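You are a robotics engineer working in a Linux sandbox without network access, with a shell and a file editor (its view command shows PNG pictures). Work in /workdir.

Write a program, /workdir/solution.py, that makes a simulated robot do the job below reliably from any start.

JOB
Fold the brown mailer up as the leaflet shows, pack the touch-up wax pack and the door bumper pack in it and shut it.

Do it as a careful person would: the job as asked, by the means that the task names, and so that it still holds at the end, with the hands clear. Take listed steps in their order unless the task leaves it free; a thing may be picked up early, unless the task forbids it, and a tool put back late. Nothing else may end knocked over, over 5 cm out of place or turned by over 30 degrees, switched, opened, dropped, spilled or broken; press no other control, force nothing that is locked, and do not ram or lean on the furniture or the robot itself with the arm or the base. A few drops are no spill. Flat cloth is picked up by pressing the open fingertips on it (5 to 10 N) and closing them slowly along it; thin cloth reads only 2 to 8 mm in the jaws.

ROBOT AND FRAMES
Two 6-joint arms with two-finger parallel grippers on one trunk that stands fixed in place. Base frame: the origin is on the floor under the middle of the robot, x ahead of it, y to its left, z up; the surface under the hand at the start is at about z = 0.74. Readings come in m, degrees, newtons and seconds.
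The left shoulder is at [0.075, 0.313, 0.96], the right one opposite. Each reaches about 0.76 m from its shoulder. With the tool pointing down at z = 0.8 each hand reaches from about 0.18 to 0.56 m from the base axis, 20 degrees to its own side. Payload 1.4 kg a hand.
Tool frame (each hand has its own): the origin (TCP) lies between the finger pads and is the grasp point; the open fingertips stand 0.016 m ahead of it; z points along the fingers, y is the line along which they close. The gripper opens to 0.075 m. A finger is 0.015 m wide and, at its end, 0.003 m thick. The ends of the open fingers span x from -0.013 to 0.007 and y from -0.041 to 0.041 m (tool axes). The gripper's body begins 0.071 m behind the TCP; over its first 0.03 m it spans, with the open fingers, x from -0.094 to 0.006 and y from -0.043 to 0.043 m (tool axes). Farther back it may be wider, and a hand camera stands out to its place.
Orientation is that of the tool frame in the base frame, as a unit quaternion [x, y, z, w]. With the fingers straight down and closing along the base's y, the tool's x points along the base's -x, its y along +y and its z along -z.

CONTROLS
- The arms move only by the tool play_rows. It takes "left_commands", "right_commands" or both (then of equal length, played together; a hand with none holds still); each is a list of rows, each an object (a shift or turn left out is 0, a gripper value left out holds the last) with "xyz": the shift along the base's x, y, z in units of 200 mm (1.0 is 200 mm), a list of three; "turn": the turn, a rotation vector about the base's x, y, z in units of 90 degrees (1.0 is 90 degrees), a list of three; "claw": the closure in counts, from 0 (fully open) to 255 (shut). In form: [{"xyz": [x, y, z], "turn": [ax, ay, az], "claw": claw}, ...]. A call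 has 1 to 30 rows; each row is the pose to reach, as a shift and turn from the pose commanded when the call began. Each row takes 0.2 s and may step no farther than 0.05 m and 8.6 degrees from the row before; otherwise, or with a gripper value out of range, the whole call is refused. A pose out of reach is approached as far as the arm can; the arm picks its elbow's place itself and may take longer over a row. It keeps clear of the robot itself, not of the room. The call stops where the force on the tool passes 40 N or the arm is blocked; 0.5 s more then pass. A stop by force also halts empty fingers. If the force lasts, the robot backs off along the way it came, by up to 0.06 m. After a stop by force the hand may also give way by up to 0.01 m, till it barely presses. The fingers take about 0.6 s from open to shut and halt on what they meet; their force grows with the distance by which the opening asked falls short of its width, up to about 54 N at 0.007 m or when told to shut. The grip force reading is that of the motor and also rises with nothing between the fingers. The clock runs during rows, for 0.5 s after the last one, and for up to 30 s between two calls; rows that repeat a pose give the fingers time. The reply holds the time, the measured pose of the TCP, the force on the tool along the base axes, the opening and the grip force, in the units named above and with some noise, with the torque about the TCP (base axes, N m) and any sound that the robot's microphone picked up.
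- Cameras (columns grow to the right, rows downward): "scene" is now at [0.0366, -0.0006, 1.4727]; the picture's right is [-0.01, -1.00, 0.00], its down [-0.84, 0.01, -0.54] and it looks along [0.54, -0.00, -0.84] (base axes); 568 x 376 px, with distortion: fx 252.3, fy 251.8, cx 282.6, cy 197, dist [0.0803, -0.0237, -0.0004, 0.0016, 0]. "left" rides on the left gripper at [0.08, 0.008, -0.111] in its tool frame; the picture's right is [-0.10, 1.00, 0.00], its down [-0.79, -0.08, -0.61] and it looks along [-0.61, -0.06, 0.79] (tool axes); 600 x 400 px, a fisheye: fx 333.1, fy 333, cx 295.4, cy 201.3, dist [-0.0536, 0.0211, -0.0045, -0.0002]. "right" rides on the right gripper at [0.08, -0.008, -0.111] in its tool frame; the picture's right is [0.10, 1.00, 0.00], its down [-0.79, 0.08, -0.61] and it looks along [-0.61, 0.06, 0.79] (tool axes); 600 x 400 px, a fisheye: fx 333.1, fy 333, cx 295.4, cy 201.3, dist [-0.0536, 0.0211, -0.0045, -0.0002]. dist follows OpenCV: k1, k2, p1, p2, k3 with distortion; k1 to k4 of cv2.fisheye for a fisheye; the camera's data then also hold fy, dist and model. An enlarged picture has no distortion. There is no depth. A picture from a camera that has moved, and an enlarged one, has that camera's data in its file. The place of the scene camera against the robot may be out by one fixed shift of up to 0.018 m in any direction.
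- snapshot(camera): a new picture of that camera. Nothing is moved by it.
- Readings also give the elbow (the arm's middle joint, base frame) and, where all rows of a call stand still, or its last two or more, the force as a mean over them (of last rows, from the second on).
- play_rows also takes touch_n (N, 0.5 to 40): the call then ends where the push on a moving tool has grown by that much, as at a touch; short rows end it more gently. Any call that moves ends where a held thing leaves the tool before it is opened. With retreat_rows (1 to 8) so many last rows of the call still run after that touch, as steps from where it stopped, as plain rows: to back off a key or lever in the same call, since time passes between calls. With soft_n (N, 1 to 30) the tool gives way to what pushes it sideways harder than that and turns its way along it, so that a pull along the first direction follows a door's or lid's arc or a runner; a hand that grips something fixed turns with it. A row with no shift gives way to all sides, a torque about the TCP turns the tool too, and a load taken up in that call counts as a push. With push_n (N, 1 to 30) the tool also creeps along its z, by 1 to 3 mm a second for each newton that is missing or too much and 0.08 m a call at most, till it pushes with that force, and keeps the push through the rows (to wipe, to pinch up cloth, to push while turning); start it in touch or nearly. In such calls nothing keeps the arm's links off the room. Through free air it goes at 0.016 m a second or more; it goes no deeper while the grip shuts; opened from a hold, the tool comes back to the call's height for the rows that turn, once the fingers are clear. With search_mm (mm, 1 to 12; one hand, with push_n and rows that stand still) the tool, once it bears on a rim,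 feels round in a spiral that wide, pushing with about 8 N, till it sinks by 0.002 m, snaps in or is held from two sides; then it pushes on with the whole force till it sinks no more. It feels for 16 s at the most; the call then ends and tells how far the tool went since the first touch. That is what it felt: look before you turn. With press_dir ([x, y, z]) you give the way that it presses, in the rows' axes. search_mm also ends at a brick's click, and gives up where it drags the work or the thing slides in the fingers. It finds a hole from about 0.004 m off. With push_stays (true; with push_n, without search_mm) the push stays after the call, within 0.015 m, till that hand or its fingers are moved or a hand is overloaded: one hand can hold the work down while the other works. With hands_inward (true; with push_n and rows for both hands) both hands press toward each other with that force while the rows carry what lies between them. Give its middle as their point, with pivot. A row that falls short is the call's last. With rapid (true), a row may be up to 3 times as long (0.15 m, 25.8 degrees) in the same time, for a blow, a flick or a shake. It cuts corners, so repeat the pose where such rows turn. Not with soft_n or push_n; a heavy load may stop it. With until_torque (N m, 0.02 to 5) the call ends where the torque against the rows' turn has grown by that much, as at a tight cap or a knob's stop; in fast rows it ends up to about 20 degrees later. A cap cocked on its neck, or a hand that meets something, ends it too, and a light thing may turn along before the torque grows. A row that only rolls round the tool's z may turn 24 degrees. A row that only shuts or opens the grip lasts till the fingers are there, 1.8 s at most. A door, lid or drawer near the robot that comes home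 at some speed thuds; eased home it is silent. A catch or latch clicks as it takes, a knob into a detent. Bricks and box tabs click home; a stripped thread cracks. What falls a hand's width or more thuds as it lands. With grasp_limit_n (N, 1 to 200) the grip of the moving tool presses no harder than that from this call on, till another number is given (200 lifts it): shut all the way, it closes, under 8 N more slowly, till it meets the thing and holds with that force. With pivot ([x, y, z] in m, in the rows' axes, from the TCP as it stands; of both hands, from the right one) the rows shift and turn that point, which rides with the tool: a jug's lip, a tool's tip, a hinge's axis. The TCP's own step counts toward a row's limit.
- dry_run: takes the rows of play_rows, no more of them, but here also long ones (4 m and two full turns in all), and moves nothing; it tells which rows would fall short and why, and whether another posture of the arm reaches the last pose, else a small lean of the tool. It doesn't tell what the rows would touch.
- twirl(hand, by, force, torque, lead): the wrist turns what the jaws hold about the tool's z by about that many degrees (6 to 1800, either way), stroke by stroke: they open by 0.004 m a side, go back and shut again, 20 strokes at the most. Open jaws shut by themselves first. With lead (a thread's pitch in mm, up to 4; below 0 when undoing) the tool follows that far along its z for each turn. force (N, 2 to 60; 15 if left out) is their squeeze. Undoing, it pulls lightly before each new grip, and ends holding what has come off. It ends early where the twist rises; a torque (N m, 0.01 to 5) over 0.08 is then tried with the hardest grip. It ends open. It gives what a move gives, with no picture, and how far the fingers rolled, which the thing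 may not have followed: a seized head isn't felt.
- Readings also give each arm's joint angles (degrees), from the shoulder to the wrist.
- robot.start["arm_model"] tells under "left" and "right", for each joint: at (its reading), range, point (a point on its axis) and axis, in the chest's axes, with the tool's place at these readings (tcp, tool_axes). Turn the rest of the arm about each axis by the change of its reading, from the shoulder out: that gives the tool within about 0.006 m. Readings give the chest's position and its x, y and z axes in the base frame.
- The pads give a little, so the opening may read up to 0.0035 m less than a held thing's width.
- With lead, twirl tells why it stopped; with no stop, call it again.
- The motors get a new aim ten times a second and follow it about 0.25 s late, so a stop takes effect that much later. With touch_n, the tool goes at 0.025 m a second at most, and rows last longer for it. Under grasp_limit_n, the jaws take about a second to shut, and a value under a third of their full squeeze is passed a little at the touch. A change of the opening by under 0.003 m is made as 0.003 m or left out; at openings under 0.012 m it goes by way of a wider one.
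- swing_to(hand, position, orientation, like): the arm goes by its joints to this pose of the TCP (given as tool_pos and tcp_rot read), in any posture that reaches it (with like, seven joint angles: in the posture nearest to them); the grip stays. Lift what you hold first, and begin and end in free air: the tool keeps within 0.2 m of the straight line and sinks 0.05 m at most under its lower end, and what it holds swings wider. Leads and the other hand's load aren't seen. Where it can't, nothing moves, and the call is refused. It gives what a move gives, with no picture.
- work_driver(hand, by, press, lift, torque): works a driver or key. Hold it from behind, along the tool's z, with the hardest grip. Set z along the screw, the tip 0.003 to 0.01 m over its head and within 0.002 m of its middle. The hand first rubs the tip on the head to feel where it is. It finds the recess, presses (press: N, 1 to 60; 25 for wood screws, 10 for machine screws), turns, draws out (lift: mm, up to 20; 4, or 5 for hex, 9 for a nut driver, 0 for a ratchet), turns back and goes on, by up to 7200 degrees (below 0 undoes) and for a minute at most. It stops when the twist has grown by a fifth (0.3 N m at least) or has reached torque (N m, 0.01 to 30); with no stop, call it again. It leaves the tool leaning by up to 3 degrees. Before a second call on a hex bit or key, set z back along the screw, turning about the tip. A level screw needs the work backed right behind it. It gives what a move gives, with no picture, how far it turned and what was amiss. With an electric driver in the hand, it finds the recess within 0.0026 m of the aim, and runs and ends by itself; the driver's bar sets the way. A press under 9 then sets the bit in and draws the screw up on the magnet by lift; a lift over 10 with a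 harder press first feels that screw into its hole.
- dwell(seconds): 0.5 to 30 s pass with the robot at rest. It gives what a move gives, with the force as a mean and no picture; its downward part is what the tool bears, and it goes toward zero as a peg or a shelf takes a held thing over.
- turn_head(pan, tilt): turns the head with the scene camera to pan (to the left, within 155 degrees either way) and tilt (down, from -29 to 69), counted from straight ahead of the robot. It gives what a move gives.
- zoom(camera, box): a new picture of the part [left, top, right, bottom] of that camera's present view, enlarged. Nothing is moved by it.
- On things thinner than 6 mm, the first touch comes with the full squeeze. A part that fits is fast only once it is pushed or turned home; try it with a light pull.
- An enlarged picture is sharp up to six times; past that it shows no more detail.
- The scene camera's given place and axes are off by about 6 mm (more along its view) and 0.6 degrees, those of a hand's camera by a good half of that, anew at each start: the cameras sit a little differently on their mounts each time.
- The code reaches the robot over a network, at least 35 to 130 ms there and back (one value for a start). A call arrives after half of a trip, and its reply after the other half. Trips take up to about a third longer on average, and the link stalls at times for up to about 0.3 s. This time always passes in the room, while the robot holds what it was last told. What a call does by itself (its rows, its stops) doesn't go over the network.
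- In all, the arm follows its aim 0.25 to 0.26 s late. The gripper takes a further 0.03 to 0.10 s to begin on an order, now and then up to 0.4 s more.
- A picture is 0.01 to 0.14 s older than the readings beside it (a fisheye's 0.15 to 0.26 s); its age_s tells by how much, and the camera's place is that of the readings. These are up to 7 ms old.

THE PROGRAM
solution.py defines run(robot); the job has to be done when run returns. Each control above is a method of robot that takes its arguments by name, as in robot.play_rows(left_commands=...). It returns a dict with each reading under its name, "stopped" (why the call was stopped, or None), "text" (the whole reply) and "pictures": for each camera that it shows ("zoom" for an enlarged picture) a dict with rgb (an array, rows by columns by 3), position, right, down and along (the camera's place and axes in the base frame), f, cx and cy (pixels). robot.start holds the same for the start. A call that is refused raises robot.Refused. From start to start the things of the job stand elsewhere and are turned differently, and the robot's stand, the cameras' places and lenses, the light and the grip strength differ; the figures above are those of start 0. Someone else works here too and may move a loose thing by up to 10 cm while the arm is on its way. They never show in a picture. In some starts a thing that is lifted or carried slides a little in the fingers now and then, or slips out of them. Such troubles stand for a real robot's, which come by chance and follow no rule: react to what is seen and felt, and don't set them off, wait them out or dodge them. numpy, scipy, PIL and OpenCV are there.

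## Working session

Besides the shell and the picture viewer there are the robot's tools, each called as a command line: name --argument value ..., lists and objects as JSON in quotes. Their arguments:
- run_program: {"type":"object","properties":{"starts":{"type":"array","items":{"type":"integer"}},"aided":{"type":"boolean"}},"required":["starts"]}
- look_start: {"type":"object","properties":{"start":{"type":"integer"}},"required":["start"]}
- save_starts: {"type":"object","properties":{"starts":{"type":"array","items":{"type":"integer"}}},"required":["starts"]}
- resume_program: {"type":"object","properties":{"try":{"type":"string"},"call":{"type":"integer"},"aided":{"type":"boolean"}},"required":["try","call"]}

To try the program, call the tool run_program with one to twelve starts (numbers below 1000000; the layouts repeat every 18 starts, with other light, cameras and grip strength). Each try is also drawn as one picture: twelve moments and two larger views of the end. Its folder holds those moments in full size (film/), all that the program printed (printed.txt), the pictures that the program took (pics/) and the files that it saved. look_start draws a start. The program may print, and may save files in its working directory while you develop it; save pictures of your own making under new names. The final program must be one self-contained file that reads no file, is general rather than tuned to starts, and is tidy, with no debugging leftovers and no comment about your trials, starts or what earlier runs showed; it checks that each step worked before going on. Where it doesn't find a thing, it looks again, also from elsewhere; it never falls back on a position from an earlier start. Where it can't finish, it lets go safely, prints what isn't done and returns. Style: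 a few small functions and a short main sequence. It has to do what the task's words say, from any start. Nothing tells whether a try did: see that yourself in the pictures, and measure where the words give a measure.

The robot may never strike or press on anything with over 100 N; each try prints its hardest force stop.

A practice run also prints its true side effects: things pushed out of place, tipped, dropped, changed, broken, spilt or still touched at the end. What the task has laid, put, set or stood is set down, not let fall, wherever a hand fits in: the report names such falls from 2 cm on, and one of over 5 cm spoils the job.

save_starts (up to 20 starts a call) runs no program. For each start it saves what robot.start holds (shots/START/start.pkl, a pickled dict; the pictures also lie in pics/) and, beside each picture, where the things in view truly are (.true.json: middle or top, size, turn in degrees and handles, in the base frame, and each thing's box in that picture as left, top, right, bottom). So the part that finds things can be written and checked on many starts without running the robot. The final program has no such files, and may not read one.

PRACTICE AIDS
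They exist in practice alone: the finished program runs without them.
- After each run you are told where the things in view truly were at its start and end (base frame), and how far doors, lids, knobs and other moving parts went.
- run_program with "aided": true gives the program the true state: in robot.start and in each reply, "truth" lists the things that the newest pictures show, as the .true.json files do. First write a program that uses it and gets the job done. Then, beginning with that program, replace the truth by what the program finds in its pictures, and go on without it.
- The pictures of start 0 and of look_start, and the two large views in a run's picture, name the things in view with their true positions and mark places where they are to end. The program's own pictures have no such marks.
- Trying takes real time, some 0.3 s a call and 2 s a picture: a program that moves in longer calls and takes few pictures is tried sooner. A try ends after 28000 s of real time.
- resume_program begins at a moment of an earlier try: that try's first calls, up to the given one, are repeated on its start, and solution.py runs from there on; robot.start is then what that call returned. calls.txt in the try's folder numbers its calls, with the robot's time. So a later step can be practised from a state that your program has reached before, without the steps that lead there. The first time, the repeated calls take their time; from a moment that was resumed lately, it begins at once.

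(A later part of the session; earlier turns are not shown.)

```bash
cd /workdir; ls; wc -l src/*.py
```

```text
__pycache__
chk.py
core.py
d1.py
d2.py
d3.py
d4.py
e.py
fake.py
fitj.py
forces.py
l.sh
lib.py
log.txt
mk.sh
old
ov.py
pics
pl.sh
runs
shots
solution.py
src
start0
sv.py
t.py
t1.py
t10.py
t2.py
t3.py
t4.py
t5.py
t6.py
t7.py
t8.py
t9.py
t_a.py
t_b.py
t_c.py
t_cal.py
t_cal2.py
t_cal3.py
t_cal4.py
t_d.py
t_m.py
t_p.py
t_q.py
t_r.py
t_s.py
tmp
tools.py
v.py
vis.py
x.py
xc.py
  159 src/a_model.py
  153 src/b_sight.py
  188 src/c_arm.py
  258 src/d_calib.py
   68 src/dev.py
  164 src/e_steps.py
  190 src/f_fold.py
  157 src/g_pack.py
   86 src/h_shut.py
  134 src/i_main.py
 1557 total
```

```bash
cd /workdir; cat src/c_arm.py src/e_steps.py
```

```text
# ---------------------------------------------------------------- arms

Goal = namedtuple("Goal", "tip axes force jaws", defaults=(np.zeros(3), None))
JOINTS = [0, 1, 3, 4, 5, 6]
TIP = 16.0
OPEN = 75.0
DOWN = spin(0, 180, 0)
STIFFNESS = np.radians([80, 80, 80, 10, 10, 10])
FRICTION = np.array([0.27, 0.65, 0.53, 0.42, 0.42, 0.38])
MOST_GIVE = 17.5
FLEX = np.array([0.12, 0.12, 0.15, 0.3, 0.5, 0.5])


class Arm:
    """An arm's joints: what they read, how far that is off, and what to command so that the fingertips arrive."""

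    def __init__(self, side, start):
        model, chest = start["arm_model"][side], np.array(start["chest axes"]).T
        self.side, self.sign = side, SIDES[side]
        self.home, self.limits = np.array(model["at"])[JOINTS], np.array(model["range"])[JOINTS]
        self.pivots = (np.array(model["point"])[JOINTS] @ chest.T + start["chest position"]) * 1e3
        self.shafts = unit(np.array(model["axis"])[JOINTS] @ chest.T)
        self.axes = Rotation.from_matrix(chest @ np.array(model["tool_axes"]).T).as_matrix()
        self.tip = (chest @ model["tcp"] + start["chest position"]) * 1e3 + TIP * self.axes[:, 2]
        self.offsets, self.joints, self.jaws = np.zeros(6), self.home, OPEN
        self.read(start)
        self.restart()

    def read(self, reply):
        self.read_axes = Rotation.from_quat(reply[f"{self.side}_tcp_rot"]).as_matrix()
        self.read_tip = np.array(reply[f"{self.side}_tool_pos"]) * 1e3 + TIP * self.read_axes[:, 2]
        self.joints = self.solve(self.read_tip, self.read_axes, np.array(reply[f"{self.side}_joint angles"])[JOINTS])
        self.width, self.squeeze = reply[f"{self.side}_grip_width"] * 1e3, reply[f"{self.side}_gripper_force"]

    def restart(self):
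        """Takes the place where the arm stands as the one that it was sent to."""
        self.command, self.aim, self.drift = Goal(self.read_tip, self.read_axes), self.joints, np.zeros(6)
        self.goal = Goal(*self.true_pose())

    def chain(self, joints):
        """Fingertip, tool axes, and each joint's pivot and shaft."""
        turn, shift, pivots, shafts = np.eye(3), np.zeros(3), [], []
        for pivot, shaft, angle in zip(self.pivots, self.shafts, joints - self.home):
            pivots.append(turn @ pivot + shift)
            shafts.append(turn @ shaft)
            turn = turn @ spin(*shaft * angle)
            shift = pivots[-1] - turn @ pivot
        return turn @ self.tip + shift, turn @ self.axes, np.array(pivots), np.array(shafts)

    def solve(self, tip, axes, joints):
        for _ in range(60):
            at, turned, pivots, shafts = self.chain(joints)
            miss = np.r_[tip - at, 4 * turn_between(turned, axes)]
            if np.linalg.norm(miss) < 0.02:
                break
            slopes = np.vstack([np.radians(np.cross(shafts, at - pivots)).T, 4 * shafts.T])
            step = np.linalg.solve(slopes.T @ slopes + 0.01 * np.eye(6), slopes.T @ miss)
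            joints = joints + step * min(1, 15 / abs(step).max())
            joints[2] = max(joints[2], 28)
        return joints

    def reaches(self, tip, axes):
        """Whether the arm gets there with a bent elbow and no joint at its stop."""
        joints = self.solve(tip, axes, self.home)
        inside = (joints > self.limits[:, 0] + 8) & (joints < self.limits[:, 1] - 8)
        return inside.all() and joints[2] > 48 and np.linalg.norm(self.chain(joints)[0] - tip) < 1

    def torques(self, joints, force):
        """The joint torques (N m) that carry the arm's weight, and those that push the fingertip with a force."""
        tip, axes, pivots, shafts = self.chain(joints)
        centres = [pivots[0], *(pivots[1:4] + pivots[2:5]) / 2, pivots[5], tip + axes @ (-30, 0, -116)]
        weights = np.array([0, 9.8, 9.8, 3.9, 3.9, 7.8])
        moments = [weights[k:] @ (centres[k:] - pivots[k]) for k in range(6)]
        return ((shafts * np.cross(moments, (0, 0, 1))).sum(1) / 1e3,
                (shafts * np.cross(tip - pivots, force)).sum(1) / 1e3)

    def bend(self, joints):
        """By how much the true joint angles exceed those that are read."""
        return self.offsets - FLEX * self.torques(joints, np.zeros(3))[0]

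    def true_pose(self, joints=None):
        joints = self.joints if joints is None else joints
        return self.chain(joints + self.bend(joints))[:2]

    def lead(self, goal):
        """The pose to command for a goal: ahead of it by the joints' friction and by the give under the force."""
        bend = self.bend(self.aim)
        aim = self.solve(goal.tip, goal.axes, self.aim + bend) - bend
        self.drift = np.clip(self.drift + (aim - self.aim) / 0.1, -1, 1)
        self.aim, self.goal = aim, goal
        give = self.torques(aim, goal.force)[1] / STIFFNESS
        give *= MOST_GIVE / max(MOST_GIVE, np.linalg.norm(give @ self.chain(aim)[3]))
        return Goal(*self.chain(aim + self.drift * FRICTION + give)[:2], jaws=goal.jaws)

    def rows(self, commands):
        """The rows of one call that leads through the commanded poses."""
        (tip, axes, *_), self.command = self.command, commands[-1]
        rows = []
        for command in commands:
            shift = command.tip - tip - TIP * (command.axes - axes)[:, 2]
            rows.append({"xyz": (shift / 200).tolist(), "turn": (turn_between(axes, command.axes) / 90).tolist()})
            if command.jaws is not None:
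                rows[-1]["claw"], self.jaws = int(round(255 * (1 - command.jaws / OPEN))), command.jaws
        return rows


def between(start, end, count):
    """Evenly spaced goals after start, up to end."""
    turn = turn_between(start.axes, end.axes)
    opening = end.jaws if start.jaws is None else start.jaws
    return [Goal(start.tip + part * (end.tip - start.tip), spin(*part * turn) @ start.axes,
                 start.force + part * (end.force - start.force),
                 None if end.jaws is None else opening + part * (end.jaws - opening))
            for part in np.arange(1, count + 1) / count]


def in_step(routes, pace, swing):
    """Goals along the arms' routes, as many for each, at most pace (mm) and swing (degrees) apart."""
    def rows_needed(start, end):
        way = np.linalg.norm(end.tip - start.tip) + 2 * np.linalg.norm(end.force - start.force)
        return int(np.ceil(max(1, way / pace, np.linalg.norm(turn_between(start.axes, end.axes)) / swing)))
    paths = {arm: [] for arm in routes}
    for leg in range(1, max(map(len, routes.values()))):
        ends = {arm: (route[min(leg, len(route)) - 1], route[min(leg, len(route) - 1)]) for arm, route in routes.items()}
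        count = max(rows_needed(*pair) for pair in ends.values())
        for arm, pair in ends.items():
            paths[arm] += between(*pair, count)
    return paths


class Rig:
    """The robot, its two arms and what is known of the mailer."""

    def __init__(self, robot):
        self.robot = robot
        self.arms = self.left, self.right = Arm("left", robot.start), Arm("right", robot.start)
        self.shape, self.clicks = {}, 0

    def call(self, name, **arguments):
        reply = getattr(self.robot, name)(**arguments)
        self.clicks += reply["text"].count("click")
        for arm in self.arms:
            if f"{arm.side}_tool_pos" in reply:
                arm.read(reply)
        return reply

    def move(self, routes, pace=30, **options):
        """Leads each arm through its goals; arms move together, goal by goal."""
        paths = in_step({arm: [arm.goal, *route] for arm, route in routes.items()}, pace, min(5.5, pace / 2))
        paths = {arm: [*map(arm.lead, path)] for arm, path in paths.items()}
        while any(paths.values()):
            paths = in_step({arm: [arm.command, *path] for arm, path in paths.items()}, 45, 8)
            reply = self.call("play_rows", **{f"{arm.side}_commands": arm.rows(path[:30]) for arm, path in paths.items()}, **options)
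            slipped = re.search(r"row (\d+).*left the tool", reply["stopped"] or "")
            if slipped:
                paths = {arm: paths.get(arm, [])[int(slipped[1]) - 1:] or [arm.command] for arm in self.arms}
                for arm in self.arms:
                    arm.command = Goal(arm.read_tip, arm.read_axes)
            elif reply["stopped"] or "out of reach" in reply["text"]:
                for arm in self.arms if reply["stopped"] else routes:
                    arm.restart()
                raise Trouble(f"a move was cut short ({reply['stopped'] or 'out of reach'})")
            else:
                paths = {arm: path[30:] for arm, path in paths.items()}

    def goal(self, tip, axes, force=(0, 0, 0), jaws=0):
        """A goal given in the mailer's frame."""
        yaw = spin(0, 0, self.shape["yaw"])
        return Goal(yaw @ tip + (self.shape["x"], self.shape["y"], TABLE), yaw @ axes, yaw @ force, jaws)

    def other(self, arm):
        return self.right if arm is self.left else self.left

    def place_of(self, arm):
        """Where an arm's fingertips are in the mailer's frame."""
        tip = arm.true_pose()[0]
        return (tip - (self.shape["x"], self.shape["y"], TABLE)) @ spin(0, 0, self.shape["yaw"])


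def posture(arm, lean=0, pitch=0, turn=0, roll=0):
    """Tool axes: the wrist pitched toward the robot, leaned out to its own side and then swung to the front.

    The gripper's bulky side faces away from the robot; a roll of 90 turns it toward the other arm.
    """
    return (spin(0, 0, arm.sign * turn) @ spin(-arm.sign * lean, 0, 0) @ spin(0, -pitch, 0) @ DOWN
            @ spin(0, 0, arm.sign * roll))


# ---------------------------------------------------------------- moving and holding the mailer

def on_table(shape, point):
    return spin(0, 0, shape["yaw"]) @ point + (shape["x"], shape["y"], TABLE)


def outreach(arm, tip):
    """How far a place is from an arm's shoulder, seen from above."""
    return np.linalg.norm((tip - arm.pivots[0])[:2])


def sliding_spots(rig, target):
    """A spot on the card for each hand: far apart, and in easy reach before and after the slide."""
    def strain(arm, spot):
        places = [on_table(shape, spot) for shape in (rig.shape, target)]
        return max(max(0, 3 * (280 - tip[0]), outreach(arm, tip) - 510, -arm.sign * tip[1]) for tip in places)
    spots = [(0, 195), (0, 125), (30, 125)] + ([(-88, 118), (88, 118), (185, 108)] if rig.shape["back wall"] < 10 else [])
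    pairs = [(np.array([*a, CARD]), np.array([b[0], -b[1], CARD])) for a in spots for b in spots]
    best = max(pairs, key=lambda pair: np.linalg.norm(pair[0] - pair[1]) - 5 * sum(map(strain, rig.arms, pair)))
    return dict(zip(rig.arms, best))


def slide(rig, target):
    """Presses a fingertip on either side of the mailer and slides it to the target x, y and yaw."""
    start, target = rig.shape, {**rig.shape, **target}
    stages = [{name: start[name] + part * (target[name] - start[name]) for name in ("x", "y", "yaw")}
              for part in np.linspace(0, 1, 7)]
    routes = {}
    for arm, spot in sliding_spots(rig, target).items():
        tips = [on_table(stage, spot) for stage in stages]
        pulls = 4 * unit(np.gradient(tips, axis=0)) - 8 * UP
        route = [(tips[0] + 70 * UP, 0 * UP), (tips[0] + 10 * UP, 0 * UP), (tips[0], -8 * UP), *zip(tips, pulls)]
        routes[arm] = [Goal(tip, posture(arm, 15, np.clip((outreach(arm, tip) - 400) / 6, 0, 25), -10), force, 0) for tip, force in route]
    rig.move({arm: route[:1] for arm, route in routes.items()})
    rig.move({arm: route[1:] for arm, route in routes.items()}, 7)
    let_go(rig, *rig.arms)


def let_go(rig, *arms, lift=90):
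    """Eases the fingertips' push off where they stand, opens them if they pinch, and draws them back."""
    def route(arm):
        tip, axes, jaws = arm.true_pose()[0], arm.goal.axes, 30 * (arm.width > 1)
        return [Goal(tip, axes, -5 * UP), *[Goal(tip + 2 * UP, axes, jaws=jaws)] * 3, Goal(tip - lift * axes[:, 2], axes)]
    rig.move({arm: route(arm) for arm in arms}, 12)


def hold(rig, arm, spot, axes, force=(0, 0, -20)):
    """Presses the card to the table with a fingertip."""
    rig.move({arm: [rig.goal((*spot, 110), axes)]})
    rig.move({arm: [rig.goal((*spot, 14), axes)]}, 15)
    rig.move({arm: [rig.goal((*spot, CARD), axes, push) for push in (0 * UP, -8 * UP, force)]}, 4)


def on_flap(rig, name, angle, reach, along, behind=0):
    """In the mailer's frame: the point so far from a flap's crease, along it and behind it, with the flap at an angle."""
    _, hinge, outward, _ = PANELS[name]
    axes, origin = panel_frames({**rig.shape, name: angle, "x": 0, "y": 0, "yaw": 0})[name]
    return origin + axes @ (hinge + reach * outward + along * abs(outward[[1, 0, 2]]) - behind * UP) - TABLE * UP


def pad_goal(rig, point, axes, toward, force=(0, 0, 0), jaws=40):
    """A goal that puts one finger's end at a point, with the other finger toward the given side of it."""
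    return rig.goal(point + axes[:, 1] * np.sign(axes[:, 1] @ toward) * jaws / 2, axes, force, abs(jaws))


def pry(rig, arm, name, width, along, axes, force, rise):
    """Lifts a flat flap's edge by the friction of a finger's pad till it stays ajar, then gets the pad under it."""
    inward, edge = -PANELS[name].outward, on_flap(rig, name, 0, width, along, CARD / 2)

    def pad(point, push=(0, 0, 0)):
        return pad_goal(rig, point, axes, inward, push)

    def missed():
        return (arm.true_pose()[0] - arm.goal.tip) @ spin(0, 0, rig.shape["yaw"])

    def landing(push):
        return [pad(edge - 9 * inward + 10 * UP), pad(edge - 9 * inward, -2.5 * UP), pad(edge, push * inward - 2.5 * UP)]

    def lifted(angle):
        radial, rising = cos(angle) * inward - sin(angle) * UP, sin(angle) * inward + cos(angle) * UP
        return pad(edge + width * (inward - radial) + give * radial, force * (radial + min(0.5, angle / 30) * rising))
    rig.move({arm: [pad(edge - 12 * inward + 70 * UP)]})
    rig.move({arm: [pad(edge - 12 * inward + 12 * UP), pad(edge - 12 * inward - 4 * UP, -4 * UP)]}, 6)
    edge[2] += missed()[2] - 4
    log('pry', name, 'table', edge[2], missed())
    rig.move({arm: landing(force)}, 6)
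    start, give = rig.place_of(arm), missed() @ inward
    log('  miss', missed())
    for arc in (3, 10, 20), (28,), (36,), (44,), (52,):
        rig.move({arm: [*map(lifted, arc)]}, 4)
        log('  ', arc[-1], rig.place_of(arm) - start)
        if rig.place_of(arm)[2] - start[2] > rise:
            break
    rig.call("dwell", seconds=4); show(rig, arm, 'pry')
    rig.move({arm: [pad(edge - 10 * inward + 20 * UP), *landing(2)]}, 6)
    show(rig, arm, 'bite')


def push_goal(rig, name, angle, reach, along, behind, axes, force, jaws=0):
    """A goal that pushes a flap shut: with the closed fingers, or with the pad of the trailing one if they are open."""
    point, beyond = (on_flap(rig, name, angle, reach, along, depth) for depth in (behind, behind - 1))
    return pad_goal(rig, point, axes, -PANELS[name].outward, force * (beyond - point), jaws)


def rim_goal(rig, name, angle, width, along, axes, force, overlap=16):
    """A goal that pushes a flap shut with the pad of one open finger, which reaches so far past the flap's edge."""
    edge, face, beyond = (on_flap(rig, name, angle, width - back, along, depth) for back, depth in ((0, 1.5), (overlap, 1.5), (0, 0.5)))
    point = edge + overlap * axes[:, 2] if axes[:, 2] @ (beyond - edge) < 0 else face
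    point[2] = max(point[2], 4)
    return pad_goal(rig, point, axes, -PANELS[name].outward, force * (beyond - edge), 26)


def push_along(rig, arm, route, force, most):
    """Follows goals whose forces are of unit size, pushing as hard as it takes; the holding hand braces against it."""
    holder, held = rig.other(arm), rig.other(arm).goal
    for goal in route:
        for _ in range(3):
            brace = held._replace(force=held.force - 0.6 * force * goal.force * (1, 1, 0))
            rig.move({arm: [goal._replace(force=force * goal.force)], holder: [brace]}, 8)
            lag, spare = (goal.tip - arm.true_pose()[0]) @ goal.force, most - force
            force = np.clip(force + lag / 4 + most / 20, 0, most)
            show(rig, arm, 'f%.1f' % force)
            if lag < 5 or spare < 0.5:
                break
    return held


def overbend(rig, arm, route, force, most):
    """Follows a route that folds a flap well past square, waits for the crease to take a set, and eases back."""
    held = push_along(rig, arm, route, force, most)
    rig.call("dwell", seconds=8); peek(rig, 'bent', (0, 0, 50), 220)
    back = [goal._replace(force=0 * UP) for goal in route[-2:len(route) // 3:-1]]
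    rig.move({arm: back, rig.other(arm): [held]}, 10)


def draw_back(rig, arm, distance=80):
    """Draws the fingers back along their length."""
    rig.move({arm: [arm.goal._replace(tip=arm.goal.tip - distance * arm.goal.axes[:, 2], force=0 * UP)]}, 15)


def enter(rig, arm, goal, distance=80):
    """Brings the fingers to a goal along their length."""
    rig.move({arm: [goal._replace(tip=goal.tip - distance * goal.axes[:, 2], force=0 * UP)]})
    rig.move({arm: [goal]}, 12)


def hold_floor(rig, arm):
    hold(rig, arm, (-20, arm.sign * 33), posture(arm, 14, 8), -18 * UP)


def wall_grip(rig, arm, height, press=0, jaws=0, pitch=38):
    """A goal with the fingers on either side of a side wall."""
    return rig.goal((-3, arm.sign * 90, height), posture(arm, 0, pitch), press * np.array([0.2, 0, -1]), jaws)


def hold_wall(rig, arm):
    enter(rig, arm, wall_grip(rig, arm, 30, jaws=35))
    rig.move({arm: [wall_grip(rig, arm, 30, press) for press in (0, 0, 0, 0, 0, 16)]}, 8, grasp_limit_n=40)


def hold_side_flap(rig, arm, u):
    hold(rig, arm, (u, arm.sign * 138), posture(arm, 39, -4), -18 * UP)
```

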